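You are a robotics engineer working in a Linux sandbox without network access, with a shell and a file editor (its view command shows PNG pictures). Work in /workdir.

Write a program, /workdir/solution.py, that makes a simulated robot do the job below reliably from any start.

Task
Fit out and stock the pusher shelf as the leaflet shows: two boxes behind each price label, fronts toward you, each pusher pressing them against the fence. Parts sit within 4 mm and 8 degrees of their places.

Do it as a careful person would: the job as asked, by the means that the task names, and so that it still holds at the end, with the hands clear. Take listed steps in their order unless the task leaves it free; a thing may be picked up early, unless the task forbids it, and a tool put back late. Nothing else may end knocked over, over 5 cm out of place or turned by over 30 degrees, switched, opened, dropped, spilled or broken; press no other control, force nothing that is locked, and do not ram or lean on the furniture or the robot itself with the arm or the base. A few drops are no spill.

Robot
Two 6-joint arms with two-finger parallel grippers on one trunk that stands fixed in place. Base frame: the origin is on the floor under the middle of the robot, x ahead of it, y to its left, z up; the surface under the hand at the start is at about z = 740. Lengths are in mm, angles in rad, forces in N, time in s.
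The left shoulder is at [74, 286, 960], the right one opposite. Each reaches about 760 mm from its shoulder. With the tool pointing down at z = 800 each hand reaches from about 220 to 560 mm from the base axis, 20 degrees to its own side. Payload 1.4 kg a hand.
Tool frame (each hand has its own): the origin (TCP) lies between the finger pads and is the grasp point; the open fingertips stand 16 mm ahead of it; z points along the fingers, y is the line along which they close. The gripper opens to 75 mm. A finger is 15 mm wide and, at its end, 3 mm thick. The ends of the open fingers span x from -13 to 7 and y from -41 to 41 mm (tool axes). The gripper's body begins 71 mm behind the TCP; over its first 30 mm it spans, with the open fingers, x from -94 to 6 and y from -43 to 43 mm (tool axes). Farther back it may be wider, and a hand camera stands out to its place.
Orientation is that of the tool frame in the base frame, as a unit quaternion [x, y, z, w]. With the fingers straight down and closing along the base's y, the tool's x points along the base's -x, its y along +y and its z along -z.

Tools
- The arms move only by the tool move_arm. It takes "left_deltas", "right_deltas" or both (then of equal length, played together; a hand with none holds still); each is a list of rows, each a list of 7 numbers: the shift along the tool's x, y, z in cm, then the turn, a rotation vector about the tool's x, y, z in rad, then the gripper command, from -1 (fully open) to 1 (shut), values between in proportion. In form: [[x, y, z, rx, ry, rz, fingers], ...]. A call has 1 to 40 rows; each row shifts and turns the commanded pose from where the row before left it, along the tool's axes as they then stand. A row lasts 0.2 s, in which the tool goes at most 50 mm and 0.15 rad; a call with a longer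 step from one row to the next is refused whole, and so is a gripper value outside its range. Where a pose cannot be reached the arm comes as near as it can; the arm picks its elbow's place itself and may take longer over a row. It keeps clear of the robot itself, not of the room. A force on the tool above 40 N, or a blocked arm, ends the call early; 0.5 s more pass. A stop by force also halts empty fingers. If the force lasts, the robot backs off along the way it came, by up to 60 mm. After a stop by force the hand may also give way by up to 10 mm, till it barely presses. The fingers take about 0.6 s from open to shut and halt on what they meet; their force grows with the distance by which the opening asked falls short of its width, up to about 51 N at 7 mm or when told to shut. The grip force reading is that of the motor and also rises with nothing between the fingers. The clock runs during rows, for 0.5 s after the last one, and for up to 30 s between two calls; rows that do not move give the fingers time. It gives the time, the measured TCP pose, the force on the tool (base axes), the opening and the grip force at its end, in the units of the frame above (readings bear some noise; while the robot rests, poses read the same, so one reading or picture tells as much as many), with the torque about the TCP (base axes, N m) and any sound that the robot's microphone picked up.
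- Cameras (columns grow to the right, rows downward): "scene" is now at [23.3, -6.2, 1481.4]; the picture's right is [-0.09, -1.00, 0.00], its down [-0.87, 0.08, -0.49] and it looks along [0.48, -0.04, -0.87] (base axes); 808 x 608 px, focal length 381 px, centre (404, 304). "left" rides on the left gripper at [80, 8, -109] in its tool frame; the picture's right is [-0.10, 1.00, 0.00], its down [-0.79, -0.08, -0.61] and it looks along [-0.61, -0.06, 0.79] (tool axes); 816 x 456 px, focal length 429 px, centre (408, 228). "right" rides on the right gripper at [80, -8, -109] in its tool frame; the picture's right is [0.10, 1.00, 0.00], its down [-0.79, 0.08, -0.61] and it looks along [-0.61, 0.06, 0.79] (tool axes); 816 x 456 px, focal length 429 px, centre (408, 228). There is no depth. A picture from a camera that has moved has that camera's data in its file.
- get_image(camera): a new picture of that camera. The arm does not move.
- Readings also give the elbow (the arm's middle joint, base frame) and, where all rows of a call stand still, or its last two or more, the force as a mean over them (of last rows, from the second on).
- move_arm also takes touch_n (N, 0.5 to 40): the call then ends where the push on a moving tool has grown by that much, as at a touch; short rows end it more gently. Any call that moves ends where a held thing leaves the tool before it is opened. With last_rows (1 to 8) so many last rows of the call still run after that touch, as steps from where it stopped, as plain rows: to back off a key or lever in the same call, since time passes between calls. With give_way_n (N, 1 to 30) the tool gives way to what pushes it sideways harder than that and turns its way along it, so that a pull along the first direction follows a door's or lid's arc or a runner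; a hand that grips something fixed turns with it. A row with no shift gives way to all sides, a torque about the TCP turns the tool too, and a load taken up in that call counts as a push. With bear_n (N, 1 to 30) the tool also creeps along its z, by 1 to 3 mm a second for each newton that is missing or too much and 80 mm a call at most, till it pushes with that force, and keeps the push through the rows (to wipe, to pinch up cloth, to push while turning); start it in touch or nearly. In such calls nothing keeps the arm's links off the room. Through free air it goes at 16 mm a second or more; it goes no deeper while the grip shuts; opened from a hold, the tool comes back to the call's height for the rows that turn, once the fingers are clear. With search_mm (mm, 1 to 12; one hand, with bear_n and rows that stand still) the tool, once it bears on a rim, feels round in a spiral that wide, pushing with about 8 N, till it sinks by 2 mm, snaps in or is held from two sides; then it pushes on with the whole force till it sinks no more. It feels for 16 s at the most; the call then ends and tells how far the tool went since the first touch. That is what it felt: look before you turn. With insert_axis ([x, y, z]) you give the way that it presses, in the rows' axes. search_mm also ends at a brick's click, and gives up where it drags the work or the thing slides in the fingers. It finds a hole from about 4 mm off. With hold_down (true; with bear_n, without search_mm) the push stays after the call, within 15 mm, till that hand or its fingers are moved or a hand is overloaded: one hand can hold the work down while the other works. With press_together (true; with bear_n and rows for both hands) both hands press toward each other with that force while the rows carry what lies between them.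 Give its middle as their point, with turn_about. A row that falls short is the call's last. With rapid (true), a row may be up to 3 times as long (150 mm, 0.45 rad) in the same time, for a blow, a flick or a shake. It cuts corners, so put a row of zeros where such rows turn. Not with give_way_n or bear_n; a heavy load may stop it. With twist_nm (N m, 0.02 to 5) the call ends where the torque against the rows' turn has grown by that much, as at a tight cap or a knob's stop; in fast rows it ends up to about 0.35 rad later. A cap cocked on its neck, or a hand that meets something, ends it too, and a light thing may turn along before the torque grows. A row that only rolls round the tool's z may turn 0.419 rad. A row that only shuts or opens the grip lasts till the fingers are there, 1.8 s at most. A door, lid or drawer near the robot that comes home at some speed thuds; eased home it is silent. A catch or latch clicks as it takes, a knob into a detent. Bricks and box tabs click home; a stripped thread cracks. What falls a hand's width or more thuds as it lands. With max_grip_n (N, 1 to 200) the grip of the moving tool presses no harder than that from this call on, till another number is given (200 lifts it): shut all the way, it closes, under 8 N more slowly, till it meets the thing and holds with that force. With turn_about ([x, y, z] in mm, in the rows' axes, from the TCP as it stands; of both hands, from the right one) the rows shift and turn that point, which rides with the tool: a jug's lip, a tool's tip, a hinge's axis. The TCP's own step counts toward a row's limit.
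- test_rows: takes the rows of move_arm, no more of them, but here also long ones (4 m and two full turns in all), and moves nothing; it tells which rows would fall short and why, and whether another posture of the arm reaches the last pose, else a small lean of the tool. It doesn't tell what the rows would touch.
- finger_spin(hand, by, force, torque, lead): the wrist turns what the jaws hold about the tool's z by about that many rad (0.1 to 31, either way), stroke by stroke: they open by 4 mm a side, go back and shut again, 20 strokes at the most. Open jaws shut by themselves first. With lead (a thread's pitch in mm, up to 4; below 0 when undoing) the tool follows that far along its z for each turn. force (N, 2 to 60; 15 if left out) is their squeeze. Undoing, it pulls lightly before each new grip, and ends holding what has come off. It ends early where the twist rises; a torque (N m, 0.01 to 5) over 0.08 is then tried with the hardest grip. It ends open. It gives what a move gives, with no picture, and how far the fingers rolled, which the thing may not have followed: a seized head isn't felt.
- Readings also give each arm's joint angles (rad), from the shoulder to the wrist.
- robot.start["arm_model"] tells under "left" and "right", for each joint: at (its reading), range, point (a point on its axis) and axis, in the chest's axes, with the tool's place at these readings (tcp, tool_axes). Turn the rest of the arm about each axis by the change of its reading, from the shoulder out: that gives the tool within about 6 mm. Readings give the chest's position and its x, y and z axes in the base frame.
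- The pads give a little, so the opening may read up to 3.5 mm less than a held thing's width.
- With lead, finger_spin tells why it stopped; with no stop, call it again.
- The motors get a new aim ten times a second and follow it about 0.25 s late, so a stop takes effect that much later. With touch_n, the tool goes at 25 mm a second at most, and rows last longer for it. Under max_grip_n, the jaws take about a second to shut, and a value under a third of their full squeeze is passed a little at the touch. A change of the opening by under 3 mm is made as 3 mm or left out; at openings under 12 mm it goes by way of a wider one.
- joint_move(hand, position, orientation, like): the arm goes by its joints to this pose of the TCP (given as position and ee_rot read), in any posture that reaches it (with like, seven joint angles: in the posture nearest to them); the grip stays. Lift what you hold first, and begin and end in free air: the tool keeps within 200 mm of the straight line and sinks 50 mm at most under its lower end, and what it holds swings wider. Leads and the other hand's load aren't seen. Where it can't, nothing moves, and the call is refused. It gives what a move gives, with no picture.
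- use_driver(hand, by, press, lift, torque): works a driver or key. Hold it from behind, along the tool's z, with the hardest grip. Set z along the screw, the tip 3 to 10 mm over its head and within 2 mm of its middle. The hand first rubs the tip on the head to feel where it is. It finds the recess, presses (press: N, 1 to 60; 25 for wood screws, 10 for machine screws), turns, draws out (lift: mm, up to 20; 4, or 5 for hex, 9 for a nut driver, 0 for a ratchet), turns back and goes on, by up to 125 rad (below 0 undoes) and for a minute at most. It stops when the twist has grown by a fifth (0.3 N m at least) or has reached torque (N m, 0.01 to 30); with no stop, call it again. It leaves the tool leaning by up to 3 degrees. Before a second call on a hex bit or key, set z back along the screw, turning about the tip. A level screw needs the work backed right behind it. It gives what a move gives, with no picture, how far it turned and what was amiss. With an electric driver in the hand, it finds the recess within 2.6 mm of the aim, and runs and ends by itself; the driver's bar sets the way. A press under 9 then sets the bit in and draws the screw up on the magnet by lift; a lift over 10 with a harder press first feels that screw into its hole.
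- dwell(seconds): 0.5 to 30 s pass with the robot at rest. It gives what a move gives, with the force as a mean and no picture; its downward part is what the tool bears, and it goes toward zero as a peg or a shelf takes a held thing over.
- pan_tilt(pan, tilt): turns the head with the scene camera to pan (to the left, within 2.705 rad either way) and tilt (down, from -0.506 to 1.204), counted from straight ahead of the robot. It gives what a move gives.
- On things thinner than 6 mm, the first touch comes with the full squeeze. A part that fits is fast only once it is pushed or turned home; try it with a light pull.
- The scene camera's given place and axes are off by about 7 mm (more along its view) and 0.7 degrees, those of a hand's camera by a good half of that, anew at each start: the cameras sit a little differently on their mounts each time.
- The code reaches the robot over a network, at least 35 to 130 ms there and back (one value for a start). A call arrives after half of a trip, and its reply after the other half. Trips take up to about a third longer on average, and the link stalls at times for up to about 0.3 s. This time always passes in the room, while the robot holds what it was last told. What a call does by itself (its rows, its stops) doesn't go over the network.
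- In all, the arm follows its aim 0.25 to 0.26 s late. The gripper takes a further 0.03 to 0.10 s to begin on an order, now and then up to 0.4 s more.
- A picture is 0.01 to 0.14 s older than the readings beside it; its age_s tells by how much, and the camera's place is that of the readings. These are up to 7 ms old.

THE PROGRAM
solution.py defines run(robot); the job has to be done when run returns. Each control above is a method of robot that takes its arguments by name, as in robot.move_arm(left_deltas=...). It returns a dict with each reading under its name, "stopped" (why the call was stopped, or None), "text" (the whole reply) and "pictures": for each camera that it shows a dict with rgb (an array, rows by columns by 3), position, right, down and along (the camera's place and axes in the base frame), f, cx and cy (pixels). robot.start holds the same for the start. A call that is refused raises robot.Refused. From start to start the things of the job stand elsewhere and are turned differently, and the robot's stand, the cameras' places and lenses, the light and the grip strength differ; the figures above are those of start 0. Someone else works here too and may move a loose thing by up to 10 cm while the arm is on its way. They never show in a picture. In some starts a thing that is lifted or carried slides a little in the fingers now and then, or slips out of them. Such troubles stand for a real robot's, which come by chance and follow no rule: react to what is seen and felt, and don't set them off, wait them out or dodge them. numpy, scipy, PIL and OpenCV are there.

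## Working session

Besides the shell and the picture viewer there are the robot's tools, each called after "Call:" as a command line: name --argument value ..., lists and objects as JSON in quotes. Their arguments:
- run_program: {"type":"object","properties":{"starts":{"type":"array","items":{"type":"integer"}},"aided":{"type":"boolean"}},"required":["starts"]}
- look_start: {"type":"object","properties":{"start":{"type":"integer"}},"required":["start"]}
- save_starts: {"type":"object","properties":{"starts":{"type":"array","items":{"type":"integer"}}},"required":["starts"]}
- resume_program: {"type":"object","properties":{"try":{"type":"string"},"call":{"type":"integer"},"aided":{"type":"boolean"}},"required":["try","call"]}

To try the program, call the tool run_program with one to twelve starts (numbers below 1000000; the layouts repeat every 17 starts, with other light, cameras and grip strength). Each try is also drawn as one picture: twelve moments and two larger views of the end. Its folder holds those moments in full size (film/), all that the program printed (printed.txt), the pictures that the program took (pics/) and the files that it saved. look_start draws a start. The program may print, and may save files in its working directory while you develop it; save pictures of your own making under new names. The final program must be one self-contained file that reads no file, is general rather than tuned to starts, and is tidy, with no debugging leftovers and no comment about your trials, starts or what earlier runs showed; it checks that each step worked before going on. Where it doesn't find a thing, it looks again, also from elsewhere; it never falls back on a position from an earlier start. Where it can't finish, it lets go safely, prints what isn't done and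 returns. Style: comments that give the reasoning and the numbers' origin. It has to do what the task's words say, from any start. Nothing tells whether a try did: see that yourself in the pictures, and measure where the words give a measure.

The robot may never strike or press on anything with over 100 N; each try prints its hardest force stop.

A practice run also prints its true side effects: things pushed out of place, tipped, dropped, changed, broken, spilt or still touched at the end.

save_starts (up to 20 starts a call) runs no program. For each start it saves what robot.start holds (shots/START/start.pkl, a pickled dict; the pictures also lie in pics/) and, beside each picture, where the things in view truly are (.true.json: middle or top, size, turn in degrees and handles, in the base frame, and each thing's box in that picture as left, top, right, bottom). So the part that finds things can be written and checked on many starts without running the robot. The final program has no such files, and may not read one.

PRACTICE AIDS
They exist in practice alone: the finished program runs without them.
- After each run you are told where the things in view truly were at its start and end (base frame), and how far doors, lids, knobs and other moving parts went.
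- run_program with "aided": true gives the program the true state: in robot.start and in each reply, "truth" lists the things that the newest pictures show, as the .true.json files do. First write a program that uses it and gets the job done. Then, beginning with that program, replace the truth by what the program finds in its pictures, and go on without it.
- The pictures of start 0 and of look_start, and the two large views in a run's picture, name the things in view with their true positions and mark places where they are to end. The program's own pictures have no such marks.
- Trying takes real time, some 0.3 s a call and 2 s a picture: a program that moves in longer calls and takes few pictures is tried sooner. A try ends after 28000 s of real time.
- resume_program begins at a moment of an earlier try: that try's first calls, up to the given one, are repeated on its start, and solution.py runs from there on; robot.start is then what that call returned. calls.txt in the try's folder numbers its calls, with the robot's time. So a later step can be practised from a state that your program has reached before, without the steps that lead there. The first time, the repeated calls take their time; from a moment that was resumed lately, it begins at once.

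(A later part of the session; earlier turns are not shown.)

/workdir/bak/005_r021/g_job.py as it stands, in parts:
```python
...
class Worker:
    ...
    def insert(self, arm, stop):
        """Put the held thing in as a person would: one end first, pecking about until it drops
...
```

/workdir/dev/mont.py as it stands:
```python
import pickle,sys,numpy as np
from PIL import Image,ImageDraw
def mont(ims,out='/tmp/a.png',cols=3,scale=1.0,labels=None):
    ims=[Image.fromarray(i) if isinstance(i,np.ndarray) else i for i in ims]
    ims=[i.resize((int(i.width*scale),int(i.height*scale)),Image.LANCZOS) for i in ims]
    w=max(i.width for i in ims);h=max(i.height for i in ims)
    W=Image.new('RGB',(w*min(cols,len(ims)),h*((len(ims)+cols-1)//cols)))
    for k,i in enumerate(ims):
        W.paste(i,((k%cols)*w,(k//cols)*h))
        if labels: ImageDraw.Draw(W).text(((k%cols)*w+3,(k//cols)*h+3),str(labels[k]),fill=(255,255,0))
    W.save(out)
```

```bash
cd /workdir && cat dev/dropfence.py dev/stance2.py dev/stance3.py; sed -n 296,330p runs/073_start238/calls.txt | tr '\n' ';'; echo; sed -n 380,412p runs/073_start249/calls.txt | tr '\n' ';'; python3 - <<'EOF'
import sys,glob; sys.path.insert(0,'dev')
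from mont import *
ims=[];lab=[]
for r,a,b in ((238,300,345),(249,385,420)):
    fs=[f for f in sorted(glob.glob(f'runs/073_start{r}/pics/*.png')) if a<=int(f.split('/')[-1][:3])<=b and 'scene' not in f][:6]
    for f in fs: ims.append(Image.open(f).convert('RGB')); lab.append(f[-28:])
mont(ims,cols=3,scale=0.62,labels=lab)
EOF
```

```text
# ---- lets the fence go at a random moment of its carry, again and again
import random
DROPS = 5
def truth_of(job, item):
    job.park(job.arms); job.robot.get_image(camera="scene")
    S = SPY.frame @ job.world.shelf.T
    return [((np.array(t["centre"]) - S[:3, 3]).round().tolist(), t["yaw"], t["tilt"]) for t in SPY.truth or [] if KINDS.get(t["name"]) == item]

class Done(Exception): pass
_seat = Worker.seat_part
DROPPED = [0]
def seat_part(self, arm, stop):
    global DROPS
    if arm.held.kind == "fence":
        if DROPS == 0:
            print("fine"); self.put_back(arm); raise Done
        DROPS -= 1
        x, z = random.choice([(random.uniform(-55, -14), random.uniform(30, 60)), (random.uniform(-16, -4), random.uniform(18, 32))])
        T = shift(x, random.uniform(-8, 8), z) @ stop.T @ turn(2, random.uniform(-2, 2) * DEG) @ turn(0, random.uniform(-3, 3) * DEG)
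        if DROPS % 5 == 2: T = shift(-75, 0, 30) @ stop.T @ turn(0, random.choice((-30, 30)) * DEG)
        self.glide(arm, arm.tool_for(T))
        print("drop", SPY.calls, show(inv(self.world.shelf.T) @ T)[[0, 2]].round(), end=" ")
        held, arm.held = arm.held, None
        arm.open_to(16); arm.move(shift(z=40) @ arm.T); arm.held = held; DROPPED[0] = 1
        held.T = T
        try: arm.open_to(0); arm.play(arm.still(3))
        finally: held.T = standing(*T[:2, 3], yaw_of(T))
    return _seat(self, arm, stop)
Worker.seat_part = seat_part
_look = Job.look_round
def look_round(self):
    if DROPPED[0]: print("  ->", truth_of(self, "fence")); DROPPED[0] = 0
    _look(self)
Job.look_round = look_round
_stages = Job.stages_left
Job.stages_left = lambda self: [s for s in _stages(self) if "divider 1" not in s] if self.world else []
_attempt = Job.attempt
FAILS = [0]
def attempt(self, name, action):
    ok = _attempt(self, name, action)
    FAILS[0] = FAILS[0] + 1 if not ok else 0 if name != "looking round" else FAILS[0]
    if DROPPED[0]: FAILS[0] = 0
    if FAILS[0] > 2 or (name == "looking round" and not ok) or SPY.calls > 900: print("given up", truth_of(self, "fence")); raise Done
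    return ok
Job.attempt = attempt
_run2 = run
def run(robot):
    with contextlib.suppress(Done): _run2(robot)
exec(open('/workdir/dev/feet.py').read().split("def cases")[0])
def cases(pattern):
    for run in sorted(glob.glob(pattern)):
        pics=sorted([p for p in glob.glob(run+'/pics/*.png') if not p.split('/')[-1].startswith('000')],key=lambda p:int(p.split('/')[-1].split('_')[0]))
        for l in looks(run):
            if l['wanted'] is None or not l['before'][l['wanted']][0].endswith('fence') or l['reach']!=25 or l['before'][l['wanted']][2]: continue
            things=[Thing(b[0],T) for b,T in zip(l['before'],l['after'])]
            v=View(picture(pics[l['pic']-1])); v.T=l['T']; v.C=l['C']
            v.hidden=v.cover([put(v.T@inv(l['arm']['mount']@twist(l['arm']['x'][18:])),s) for s in hand_solids(l['arm']['opening'])[:8]],4)
            yield run,l,v,things[l['wanted']],things
if __name__=='__main__':
  ims=[]
  for run,l,v,t,things in cases(sys.argv[1]):
    shelf=things[0]; others=[u for u in things if u is not t]
    tr=[u for u in l['truth'] or [] if KINDS.get(u['name'])=='fence']
    if not tr: continue
    tr=tr[0]; c=put(inv(l['frame']@shelf.T),np.array(tr['centre']))
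    if c[2]<30 and tr['tilt']<100: continue
    wall=shelf.T@standing(-27,0,-np.pi/2,DECK); seat=shelf.T@standing(FENCE_X,0,-np.pi/2,DECK)
    out=[]
    for kind,T,mm in [("fence",seat,12),("fence",wall,12),("fallen fence",shelf.T@HOOKED,12),("fence",shelf.T@standing(c[0],c[1],tr['yaw']*DEG,DECK),3)]:
        r=Thing(kind,T); m,n=locate(v,r,others+[r],mm,mm/4.8)
        d=show(inv(shelf.T)@r.T)
        out.append(f"{m:.2f}/{n:3d}({d[0]:3.0f},{d[1]:3.0f},{d[5]:3.0f})")
    print(run[-9:],l['call'],*out,c.round(),tr['yaw'],tr['tilt'])
    if tr['tilt']==0 and len(ims)<6: ims.append(overlay(v,[shelf,r],others+[r],k=1))
  Image.fromarray(np.vstack([np.hstack(ims[k:k+2]) for k in range(0,6,2)])).save('pics/a.png')
exec(open('/workdir/dev/stance2.py').read().split("if __name__")[0])
for run,l,v,t,things in cases(sys.argv[1]):
    shelf=things[0]; others=[u for u in things if u is not t]
    tr=[u for u in l['truth'] or [] if KINDS.get(u['name'])=='fence']
    if not tr or tr[0]['tilt']>3: continue
    c=put(inv(l['frame']@shelf.T),np.array(tr[0]['centre']))
    if c[2]>30: continue
    level=standing(*t.T[:2,3],yaw_of(t.T))
    rivals=[Thing("fence",level),Thing("fallen fence",level),Thing("fallen fence",level@turn(2,np.pi)),Thing("fallen fence",shelf.T@HOOKED)]
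    seat=seat_goals(shelf,"fence")[0].T
    if np.linalg.norm((t.T-seat)[:2,3])<60: rivals+=[Thing("fence",T) for T in perches("fence",seat)]
    out=[]; t0=time.process_time()
    for r in rivals:
        m,n=locate(v,r,others+[r],*((12,2.5) if r.on_shelf else (25,5)))
        out.append(f"{m:.2f}/{m*n:3.0f}")
    f=l['found'][l['wanted']] if 'found' in l else None
    print(run[-12:],l['call'],t.kind,f if f is None else f"{f[0]:.2f}/{f[0]*f[1]:3.0f}",'|',*out,c.round(),f"{time.process_time()-t0:.1f}s")
296 473.8 s move_arm;297 474.6 s move_arm;298 474.6 s get_image;299 479.6 s move_arm;300 480.8 s move_arm;301 481.5 s move_arm;302 482.3 s move_arm;303 483.1 s move_arm;304 483.8 s move_arm;305 485.0 s move_arm;306 485.9 s move_arm;307 486.7 s move_arm;308 487.9 s move_arm;309 488.8 s move_arm;310 491.1 s move_arm;311 491.9 s move_arm;312 493.7 s move_arm;313 494.4 s move_arm;314 494.5 s get_image;315 500.4 s move_arm;316 501.1 s move_arm;317 501.9 s move_arm;318 501.9 s get_image;319 510.6 s move_arm;320 511.4 s move_arm;321 512.1 s move_arm;322 512.2 s get_image;323 522.0 s move_arm;324 524.9 s move_arm;325 525.7 s move_arm;326 530.4 s move_arm;327 531.2 s move_arm;328 531.2 s get_image;329 536.2 s move_arm;330 537.0 s move_arm;
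380 645.5 s move_arm;381 646.3 s move_arm;382 647.1 s move_arm;383 647.1 s get_image;384 649.5 s move_arm;385 650.3 s move_arm;386 650.4 s get_image;387 654.9 s move_arm;388 655.7 s move_arm;389 655.8 s get_image;390 662.5 s move_arm;391 663.3 s move_arm;392 668.8 s move_arm;393 669.7 s move_arm;394 669.8 s get_image;395 679.4 s move_arm;396 680.2 s move_arm;397 683.7 s move_arm;398 684.5 s move_arm;399 685.2 s move_arm;400 685.3 s get_image;401 689.2 s move_arm;402 690.0 s move_arm;403 690.7 s move_arm;404 694.4 s move_arm;405 695.2 s move_arm;406 696.0 s move_arm;407 696.0 s get_image;408 700.0 s move_arm;409 700.8 s move_arm;410 704.4 s move_arm;411 705.1 s move_arm;412 705.9 s move_arm;
```

View /tmp/a.png

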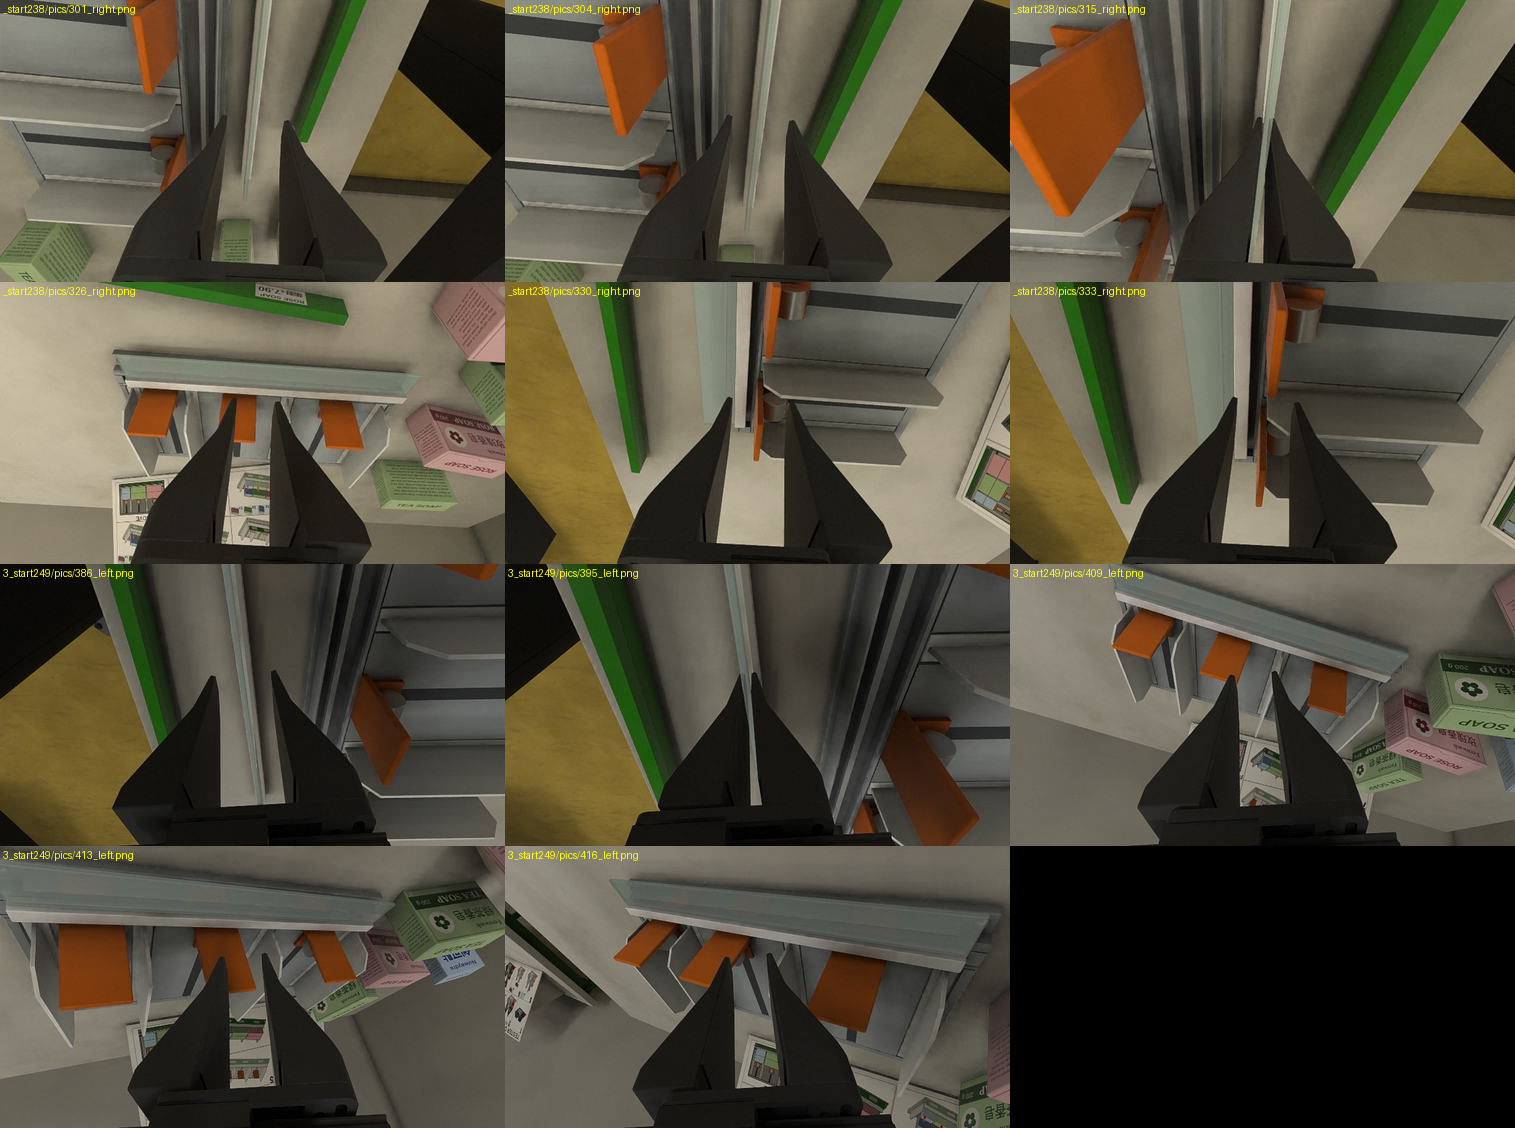

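```bash
cd /workdir && ls runs/073_start240/pics | grep png | sort -n | tail -42 | tr '\n' ' '; tail -125 runs/073_start240/calls.txt | tr '\n' ';' | sed 's/ s move_arm//g; s/ s get_image/ IMG/g'; python3 - <<'EOF'
import sys,glob; sys.path.insert(0,'dev')
from mont import *
fs=sorted(glob.glob('runs/073_start240/pics/*.png'),key=lambda f:int(f.split('/')[-1].split('_')[0]))
fs=[f for f in fs if 'scene' not in f][-18:]
mont([Image.open(f).convert('RGB') for f in fs],cols=3,scale=0.6,labels=[f[-16:] for f in fs])
EOF
```

```text
831_left.png 838_left.png 843_left.png 848_left.png 852_left.png 856_scene.png 860_left.png 870_scene.png 873_left.png 876_scene.png 881_left.png 891_scene.png 894_left.png 897_scene.png 901_right.png 916_scene.png 920_right.png 923_right.png 926_right.png 932_scene.png 937_right.png 945_scene.png 948_right.png 951_right.png 955_right.png 961_scene.png 966_right.png 974_scene.png 977_right.png 981_right.png 984_right.png 990_scene.png 995_right.png 1003_scene.png 1007_right.png 1010_right.png 1013_right.png 1019_scene.png 1024_right.png 1034_scene.png 1037_right.png 1040_scene.png 872 1334.0 IMG;873 1337.6;874 1338.3;875 1339.1;876 1339.2 IMG;877 1344.0;878 1344.7;879 1344.8 IMG;880 1350.0;881 1350.7;882 1350.8 IMG;883 1355.9;884 1357.1;885 1358.0;886 1361.4;887 1362.4;888 1362.4 IMG;889 1366.9;890 1370.7;891 1371.4;892 1372.2;893 1372.2 IMG;894 1376.2;895 1377.5;896 1378.3;897 1379.6;898 1383.3;899 1384.1;900 1384.8;901 1384.9 IMG;902 1388.6;903 1389.4;904 1389.4 IMG;905 1393.4;906 1394.1;907 1394.2 IMG;908 1396.0;909 1396.8;910 1397.5;911 1397.5 IMG;912 1400.2;913 1401.4;914 1402.3;915 1405.0;916 1405.7;917 1405.8 IMG;918 1410.5;919 1414.2;920 1414.9;921 1415.7;922 1415.7 IMG;923 1418.6;924 1419.9;925 1420.7;926 1421.4;927 1422.8;928 1426.5;929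 1427.2;930 1427.3 IMG;931 1431.1;932 1431.9;933 1431.9 IMG;934 1436.7;935 1437.5;936 1438.2;937 1438.3 IMG;938 1440.6;939 1441.4;940 1441.4 IMG;941 1445.0;942 1446.2;943 1447.2;944 1449.8;945 1450.6;946 1450.6 IMG;947 1456.1;948 1459.8;949 1460.5;950 1461.3;951 1461.3 IMG;952 1464.2;953 1465.6;954 1466.4;955 1467.2;956 1468.5;957 1472.2;958 1473.0;959 1473.0 IMG;960 1476.8;961 1477.5;962 1478.3;963 1478.3 IMG;964 1482.4;965 1483.1;966 1483.2 IMG;967 1485.2;968 1485.9;969 1486.0 IMG;970 1489.6;971 1490.8;972 1491.7;973 1494.5;974 1495.2;975 1495.3 IMG;976 1499.8;977 1503.5;978 1504.2;979 1505.0;980 1505.0 IMG;981 1508.9;982 1509.6;983 1510.4;984 1511.7;985 1512.5;986 1513.2;987 1514.6;988 1518.3;989 1519.0;990 1519.1 IMG;991 1522.8;992 1523.6;993 1523.6 IMG;994 1528.4;995 1529.1;996 1529.2 IMG;
```

View /tmp/a.png

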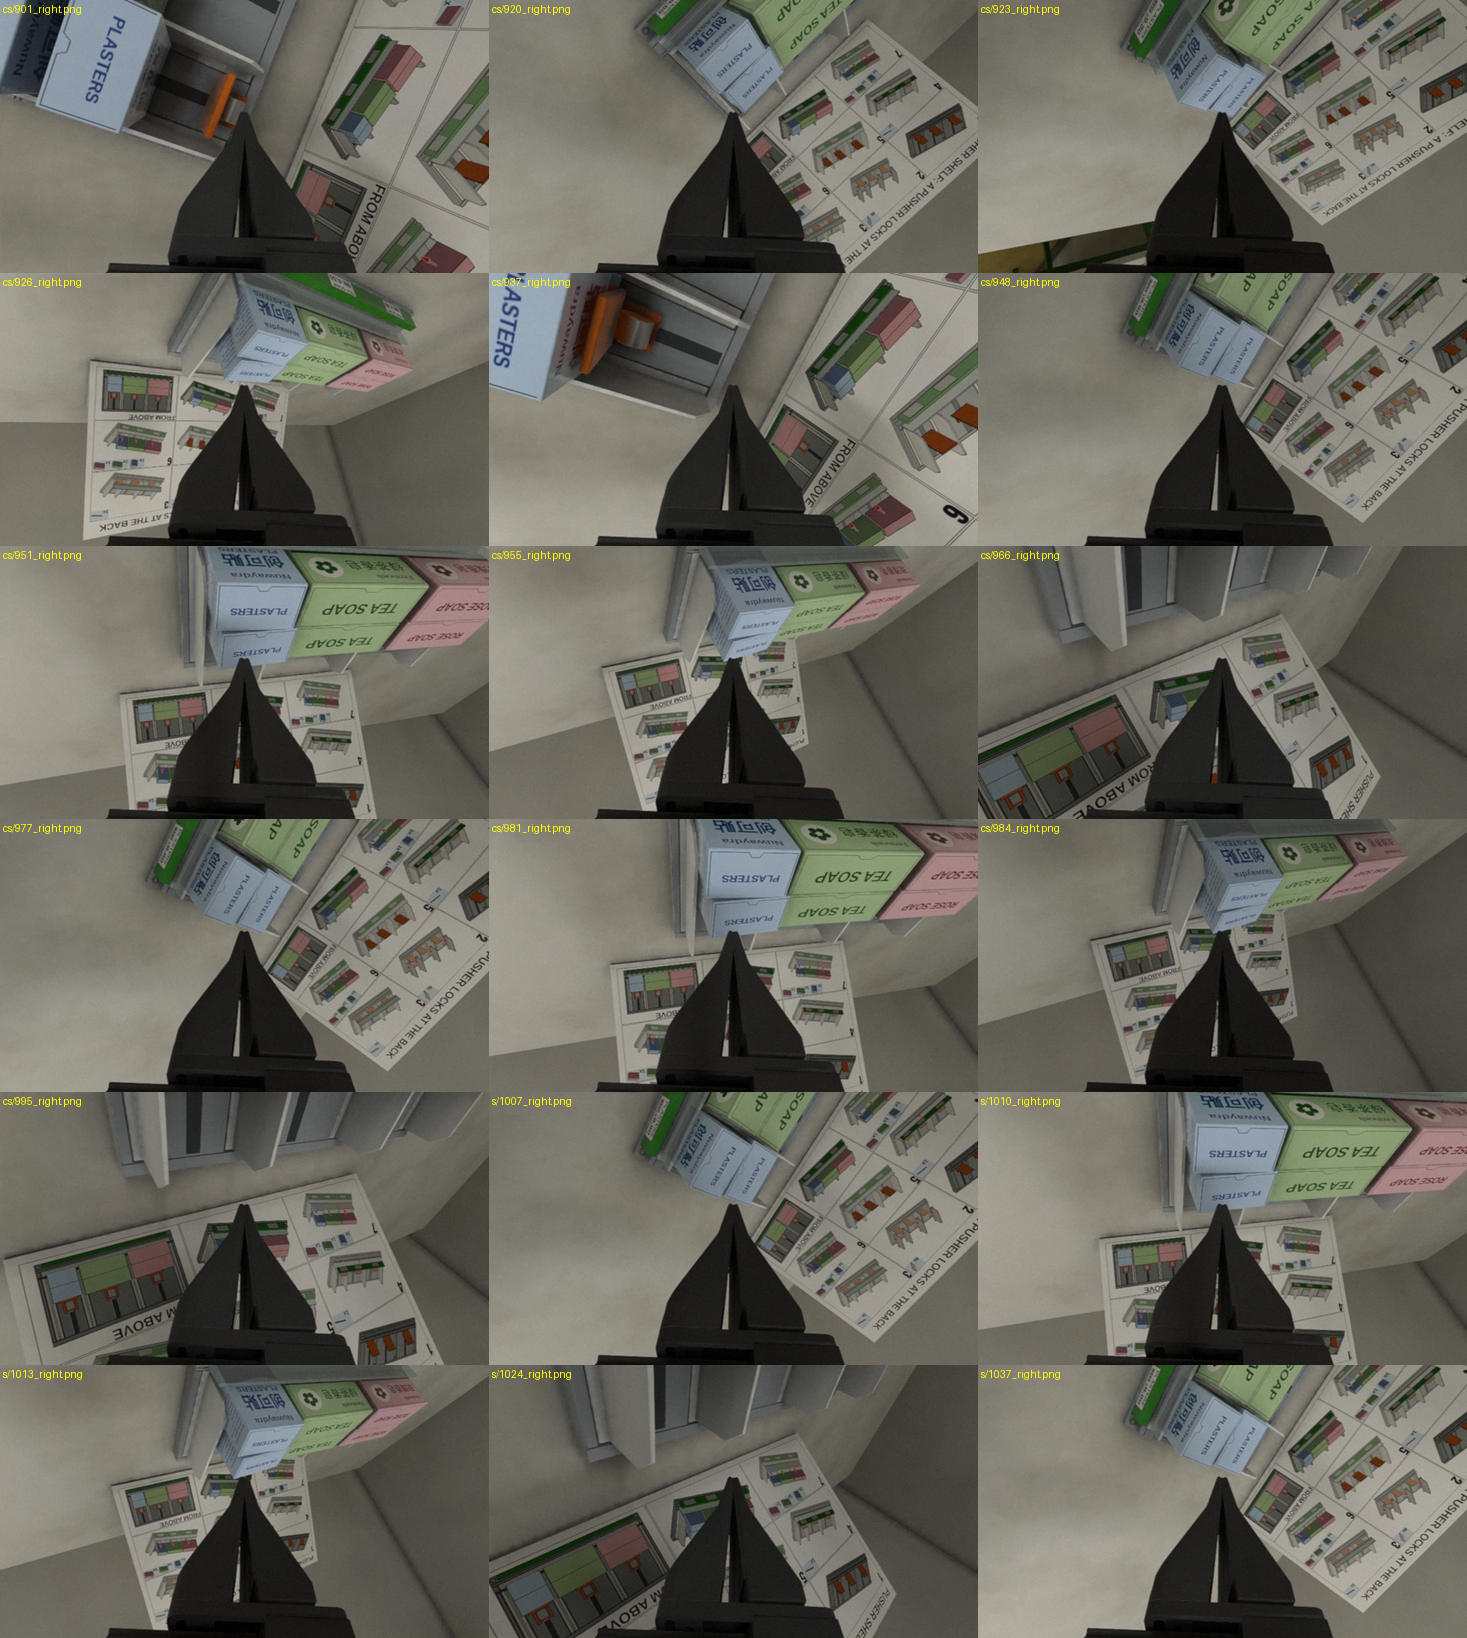

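```bash
cd /workdir && ls runs/073_start240 runs/073_start240/film; cat runs/073_start240/printed.txt | tail -3; grep -h "TILTED" runs/0{2[0-7],42,43,46}_*/log.txt 2>/dev/null | grep "box" | grep -v "tilt': 90" | cut -c1-170 | sort | uniq | head -20; echo; grep -h "released" runs/0{42,43,46}_*/log.txt | awk '{print $4,$5,$6}' | tr '\n' ';'
```

```text
runs/073_start240:
calls.txt
film
film.png
pics
printed.txt
solution.py

runs/073_start240/film:
00_0s.png
01_101s.png
02_215s.png
03_377s.png
04_642s.png
05_828s.png
06_980s.png
07_1188s.png
08_1334s.png
09_1427s.png
10_1495s.png
11_1529s.png
release the plaster pusher: the boxes have not moved up to the fence
release the plaster pusher: the boxes have not moved up to the fence
The shelf is fitted out and stocked.
[1010 1515] TILTED {'name': 'plaster box', 'centre': [505.0, -73.0, 809.0], 'size': [66.0, 40.0, 90.0], 'yaw': -90.0, 'tilt': 4, 'foot_top_z': [762.0, 856.0]}
[1010 1515] TILTED {'name': 'plaster box', 'centre': [546.0, -87.0, 832.0], 'size': [66.0, 40.0, 90.0], 'yaw': -90.0, 'tilt': 44, 'foot_top_z': [776.0, 887.0]}
[1027 1539] TILTED {'name': 'plaster box', 'centre': [505.0, -73.0, 809.0], 'size': [66.0, 40.0, 90.0], 'yaw': -90.0, 'tilt': 4, 'foot_top_z': [762.0, 855.0]}
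[1027 1539] TILTED {'name': 'plaster box', 'centre': [545.0, -88.0, 831.0], 'size': [66.0, 40.0, 90.0], 'yaw': -90.0, 'tilt': 45, 'foot_top_z': [775.0, 887.0]}
[1043 1565] TILTED {'name': 'plaster box', 'centre': [505.0, -73.0, 809.0], 'size': [66.0, 40.0, 90.0], 'yaw': -90.0, 'tilt': 4, 'foot_top_z': [762.0, 855.0]}
[1043 1565] TILTED {'name': 'plaster box', 'centre': [545.0, -88.0, 831.0], 'size': [66.0, 40.0, 90.0], 'yaw': -90.0, 'tilt': 45, 'foot_top_z': [775.0, 887.0]}
[1054 1553] TILTED {'name': 'plaster box', 'centre': [558.0, -81.0, 832.0], 'size': [66.0, 40.0, 90.0], 'yaw': -90.0, 'tilt': 52, 'foot_top_z': [778.0, 885.0]}
[1061 1590] TILTED {'name': 'plaster box', 'centre': [505.0, -73.0, 809.0], 'size': [66.0, 40.0, 90.0], 'yaw': -90.0, 'tilt': 4, 'foot_top_z': [762.0, 855.0]}
[1061 1590] TILTED {'name': 'plaster box', 'centre': [545.0, -88.0, 831.0], 'size': [66.0, 40.0, 90.0], 'yaw': -90.0, 'tilt': 45, 'foot_top_z': [775.0, 887.0]}
[1077 1616] TILTED {'name': 'plaster box', 'centre': [505.0, -73.0, 809.0], 'size': [66.0, 40.0, 90.0], 'yaw': -90.0, 'tilt': 4, 'foot_top_z': [762.0, 855.0]}
[1077 1616] TILTED {'name': 'plaster box', 'centre': [545.0, -88.0, 831.0], 'size': [66.0, 40.0, 90.0], 'yaw': -90.0, 'tilt': 45, 'foot_top_z': [775.0, 887.0]}
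[1093 1639] TILTED {'name': 'plaster box', 'centre': [505.0, -73.0, 809.0], 'size': [66.0, 40.0, 90.0], 'yaw': -90.0, 'tilt': 4, 'foot_top_z': [762.0, 855.0]}
[1093 1639] TILTED {'name': 'plaster box', 'centre': [545.0, -88.0, 831.0], 'size': [66.0, 40.0, 90.0], 'yaw': -90.0, 'tilt': 45, 'foot_top_z': [775.0, 887.0]}
[1100 1606] TILTED {'name': 'plaster box', 'centre': [558.0, -81.0, 832.0], 'size': [66.0, 40.0, 90.0], 'yaw': -90.0, 'tilt': 52, 'foot_top_z': [778.0, 885.0]}
[1108 1664] TILTED {'name': 'plaster box', 'centre': [505.0, -73.0, 809.0], 'size': [66.0, 40.0, 90.0], 'yaw': -90.0, 'tilt': 4, 'foot_top_z': [762.0, 855.0]}
[1108 1664] TILTED {'name': 'plaster box', 'centre': [545.0, -88.0, 831.0], 'size': [66.0, 40.0, 90.0], 'yaw': -90.0, 'tilt': 45, 'foot_top_z': [775.0, 887.0]}
[1124 1687] TILTED {'name': 'plaster box', 'centre': [505.0, -73.0, 809.0], 'size': [66.0, 40.0, 90.0], 'yaw': -90.0, 'tilt': 4, 'foot_top_z': [762.0, 855.0]}
[1124 1687] TILTED {'name': 'plaster box', 'centre': [545.0, -88.0, 831.0], 'size': [66.0, 40.0, 90.0], 'yaw': -90.0, 'tilt': 45, 'foot_top_z': [775.0, 887.0]}
[1139 1711] TILTED {'name': 'plaster box', 'centre': [505.0, -73.0, 809.0], 'size': [66.0, 40.0, 90.0], 'yaw': -90.0, 'tilt': 4, 'foot_top_z': [762.0, 855.0]}
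[1139 1711] TILTED {'name': 'plaster box', 'centre': [545.0, -88.0, 831.0], 'size': [66.0, 40.0, 90.0], 'yaw': -90.0, 'tilt': 45, 'foot_top_z': [775.0, 887.0]}

0.76 118 0.33;0.71 88 0.33;0.8 77 0.31;0.74 62 0.43;0.65 62 0.28;0.74 48 0.33;0.79 80 0.09;0.72 74 0.43;0.56 93 0.3;0.48 88 0.25;0.41 83 0.21;0.36 89 0.24;0.29 79 0.13;0.37 83 0.22;0.24 73 0.18;0.23 80 0.14;0.36 65 0.2;0.22 73 0.24;0.27 79 0.17;0.37 87 0.21;0.24 97 0.21;0.24 82 0.16;0.36 88 0.19;0.2 76 0.25;0.27 79 0.16;0.22 69 0.17;0.2 65 0.24;0.25 80 0.14;0.3 90 0.23;0.3 98 0.24;0.18 83 0.15;0.34 85 0.2;0.17 78 0.24;0.23 82 0.13;0.3 88 0.22;0.26 89 0.25;0.19 82 0.15;0.24 68 0.19;0.29 84 0.23;0.36 55 0.11;0.35 71 0.17;0.22 131 0.17;0.31 51 0.09;0.31 68 0.2;0.2 113 0.12;0.21 54 0.07;0.6 93 0.33;0.71 97 0.29;0.67 87 0.44;0.76 73 0.39;0.68 66 0.35;0.8 64 0.36;0.79 44 0.36;0.67 51 0.42;0.54 72 0.1;0.69 81 0.34;0.68 74 0.35;0.74 97 0.33;0.69 77 0.42;0.7 51 0.35;0.73 53 0.39;0.56 93 0.38;0.76 75 0.32;0.72 84 0.4;0.77 51 0.3;0.55 84 0.3;0.68 75 0.34;0.79 45 0.35;0.58 67 0.19;0.62 72 0.33;0.64 78 0.21;0.74 91 0.29;0.85 36 0.45;0.68 81 0.27;0.72 57 0.21;0.65 54 0.41;0.7 82 0.26;0.73 50 0.24;0.71 39 0.42;0.63 75 0.32;0.62 64 0.33;0.73 44 0.37;0.77 83 0.28;0.7 81 0.35;0.86 34 0.46;0.76 45 0.27;0.68 63 0.35;0.83 54 0.45;0.77 65 0.36;0.68 66 0.45;0.65 66 0.39;0.76 62 0.35;0.7 95 0.3;0.61 54 0.43;0.77 49 0.31;0.71 54 0.27;0.59 59 0.45;0.64 115 0.26;0.76 50 0.34;0.73 44 0.15;0.65 66 0.36;0.56 49 0.27;0.72 54 0.39;0.66 81 0.34;0.72 66 0.33;0.75 31 0.48;0.74 74 0.43;0.48 78 0.32;0.65 68 0.27;0.65 92 0.49;0.59 56 0.33;0.69 47 0.47;0.78 46 0.36;0.67 72 0.32;0.83 37 0.26;0.64 65 0.31;0.63 82 0.26;0.64 70 0.34;0.79 78 0.28;0.69 95 0.38;0.65 94 0.31;
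```

```bash
cd /workdir; ls; wc -l src/*.py solution.py; cat src/b_shapes.py
```

```text
bak
dev
pics
runs
shots
solution.py
src
start0
   154 src/a_geometry.py
   164 src/b_shapes.py
   290 src/c_vision.py
   245 src/d_arm.py
   472 src/e_planning.py
   383 src/f_finding.py
   658 src/g_job.py
  2339 solution.py
  4705 total


# ------------------------------------------------------------------ shapes

def block(x, y, z):
    return np.array(list(itertools.product(x, y, z)), float)


def across(outline, y):
    """Prism from an outline in x and z."""
    return np.array([(x, side, z) for x, z in outline for side in y], float)


class Shape:
    """A union of convex solids, each given by its corners. Faces of one tint that lie flush
    show no edge between them."""

    def __init__(self, solids, tints=None):
        planes, first, edges, tint, count = [], [], [], [], 0
        for k, corners in enumerate(solids):
            faces = ConvexHull(corners).equations
            faces = faces[np.unique(faces.round(4) + 0.0, axis=0, return_index=True)[1]]
            on = (np.abs(corners @ faces[:, :3].T + faces[:, 3]) < 1e-3).astype(int)
            edges += list(np.argwhere(np.triu(on @ on.T >= 2, 1)) + count)
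            first.append(len(planes))
            planes += list(faces)
            tint += [tints[k] if tints else 0] * len(faces)
            count += len(corners)
        self.solids, self.corners = solids, np.vstack(solids)
        self.planes, self.first, self.edges, self.tint = map(np.array, (planes, first, edges, tint))
        spans = np.abs(np.diff(self.corners[self.edges], axis=1)[:, 0])
        self.lengthwise = spans[:, 0] > 0.9 * np.linalg.norm(spans, axis=1)
        self.owner = np.searchsorted(self.first, np.arange(len(planes)), "right") - 1
        self.low, self.high = self.corners.min(0), self.corners.max(0)

    def hit(self, origin, rays):
        """How far along each ray the shape is met (inf: not at all), and on which face."""
        depth, face = np.full(len(rays), np.inf), np.zeros(len(rays), int)
        a, b = ((bound - origin) / (rays + 1e-12) for bound in (self.low - 1, self.high + 1))
        near = np.nonzero(np.minimum(a, b).max(1) < np.maximum(a, b).min(1))[0]
        if len(near):
            slope = rays[near] @ self.planes[:, :3].T + 1e-12
            reach = -(self.planes[:, :3] @ origin + self.planes[:, 3]) / slope
            inward = np.where(slope < 0, reach, -np.inf)
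            enter = np.maximum.reduceat(inward, self.first, 1)
            leave = np.minimum.reduceat(np.where(slope > 0, reach, np.inf), self.first, 1)
            enter[(enter > leave) | (enter < 0)] = np.inf
            depth[near] = enter.min(1)
            face[near] = np.where(self.owner == enter.argmin(1)[:, None], inward, -np.inf).argmax(1)
        return depth, face


# The kit's measures come from fitting these shapes to close pictures from all sides.
# Shelf axes: x away from the robot, y to the left, the origin on the table.
FLOOR, DECK = 10.0, 22.0                        # heights of the slots' floor and of the lanes
POCKET_X, POCKET_YS = 74, (163, 37, -89, -163)
FENCE_X, RIB_X = -19.2, -41.15
FENCE_FACE = FENCE_X + 1.8                      # where the boxes' fronts end up
LANES = {"rose": 100, "tea": -26, "plaster": -126}   # as the price labels read from the left
PUSHER_X, PUSHER_LOCK = -7.65, 134.5            # its plate at rest, and its way to the lock


def shelf_shape():
    wide, high = (-179.2, 179.2), (FLOOR, DECK)
    solids = [block((-48, 166.7), wide, (0, FLOOR)),
              block((RIB_X - 1, RIB_X + 1), (-160, 160), (FLOOR, 26.8))]
    solids += [block(x, wide, high) for x in ((-31.2, -26.4), (-12, -9.1), (156.7, 166.7))]
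    solids += [block((-26.4, -12), (170.6 * s, 179.2 * s), high) for s in (-1, 1)]
    rims = [wide[1]] + [y + 9.4 * s for y in POCKET_YS for s in (1, -1)] + [wide[0]]
    solids += [block((-9.1, 156.7), rims[k:k + 2], high) for k in range(0, 10, 2)]
    tracks = [block((-7, 153.7), (y - 5.9, y + 5.9), (DECK - 1, DECK + 0.05)) for y in LANES.values()]
    return Shape(solids + tracks, [0] * len(solids) + [1] * 3)


def pusher_shape():
    angles = (np.arange(8) + 0.5) * np.pi / 4
    spring = across(np.c_[15.45 + 12.1 * np.cos(angles), 39.5 + 12.1 * np.sin(angles)], (-10, 10))
    return Shape([block((-2.35, 2.35), (-21.4, 21.4), (23, 93.7)),
                  block((2.35, 31.35), (-15.9, 15.9), (23, 26.8)), spring], [0, 0, 1])


def slab(length, thickness, z):
    return block((-length / 2, length / 2), (-thickness / 2, thickness / 2), z)


# Loose things stand on z = 0 with their length along x; a printed front faces their -y.
SHAPES = {
    "shelf": shelf_shape(),
    "pusher": pusher_shape(),
    "leaflet": Shape([np.array([(x, y + back, z) for x in (-211, 211) for back in (0, 1)
                                for y, z in ((-84.4, 1), (66, 263))], float)]),
    "divider": Shape([slab(163, 16, (0, 12)),
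                      across([(-80, 12), (80, 12), (80, 50), (66, 66), (-66, 66), (-80, 50)],
                             (-1.45, 1.45))]),
    "fence": Shape([slab(340, 12, (0, 12)), slab(340, 3.6, (12, 46))]),
    "strip": Shape([slab(328, 10.8, (0, 30))]),
    "rose": Shape([slab(118, 42, (0, 82))]),
    "tea": Shape([slab(118, 42, (0, 82))]),
    "plaster": Shape([slab(66, 40, (0, 90))]),
    # What has fallen flat lies with its foot toward its -y.
    "fallen strip": Shape([slab(328, 30, (0, 10.8))]),
    "fallen rose": Shape([slab(118, 82, (0, 42))]),
    "fallen tea": Shape([slab(118, 82, (0, 42))]),
    "fallen plaster": Shape([slab(66, 90, (0, 40))]),
}
# The fence lies on its foot's shoulder and its top edge, 7 degrees past the level.
SHAPES["fallen fence"] = Shape([put(shift(z=6.7) @ turn(0, -97 * DEG) @ shift(z=-6), solid)
                                for solid in SHAPES["fence"].solids])
# Its pose if it has tipped off the shelf's front: the top edge on the table, the shoulder on the rib.
HOOKED = standing(-34.1, 0, np.pi / 2, 29.2) @ turn(0, -47 * DEG)

# How things go in: the height of the rim above their seat, the height below which an end is surely
# in (the soft arm's readings sink up to 6 mm into what they press on), 1 if the ends go inside the
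# rim and -1 if over it, and the pitch (degrees) that keeps one end above the rim as the other enters.
SEATS = {"divider": (12, 6.5, 1, 5.5), "fence": (12, 6.5, 1, 2.8), "strip": (17, 7.5, -1, 3.2),
         "rose": (54, 48.5, 1, 8), "tea": (54, 48.5, 1, 8), "plaster": (54, 48.5, 1, 13)}

# Sections of a finger from the tip up: z, x range, y range outward from the pad's tip.
FINGER = [(14.8, (-5.6, 6.5), (0, 2.8)), (-12.1, (-29.3, 6.6), (0.8, 7.5)),
          (-48, (-52, 6.8), (1.9, 22.3)), (-63, (-92, 6.8), (2.3, 22.5))]


def stocked_travel(lane):
    """How far back two boxes that stand against the fence hold their pusher."""
    return FENCE_FACE + 4 * SHAPES[lane].high[1] - SHAPES["pusher"].low[0] - PUSHER_X


def against_fence(kind):
    """The pose in the shelf of a box that stands in its lane, or lies there on its back."""
    return standing(FENCE_FACE + SHAPES[kind].high[1], LANES[kind.removeprefix("fallen ")], -np.pi / 2, DECK)


def finger_solids(opening):
    solids = []
    for s in (-1, 1):
        rings = [block(x, s * (opening / 2 + np.array(y)), [z]) for z, x, y in FINGER]
        solids += [np.vstack(rings[k:k + 2]) for k in range(3)]
    return solids


def hand_solids(opening):
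    """Fingers, their slides, the gripper's body, its motor and the camera on its stick."""
    half = opening / 2 + 23
    return finger_solids(opening) + [
        block((-94, 7), (-half, half), (-72, -54)), block((-94, 6), (-43, 43), (-101, -71)),
        block((-78, -10), (-34, 34), (-170, -101)), block((-10, 75), (-14, 14), (-128, -112)),
        block((68, 108), (-24, 24), (-140, -98))]


class Thing:
    """A shape at a pose T. C is the covariance of a twist in its own axes; None: it is fixed."""

    def __init__(self, kind, T, C=None, shape=None):
        self.kind, self.T, self.C, self.shape = kind, T, C, shape or SHAPES[kind]
        self.item = kind.removeprefix("fallen ")                # what it is, however it lies
        self.home = None                        # the step that has put it in its place
        self.inspected = False                  # whether a hand's camera has confirmed place and front

    def become(self, kind, T):
        self.kind, self.shape, self.T = kind, SHAPES[kind], T

    @property
    def on_shelf(self):
        return self.T[2, 3] > TABLE + FLOOR / 2
```

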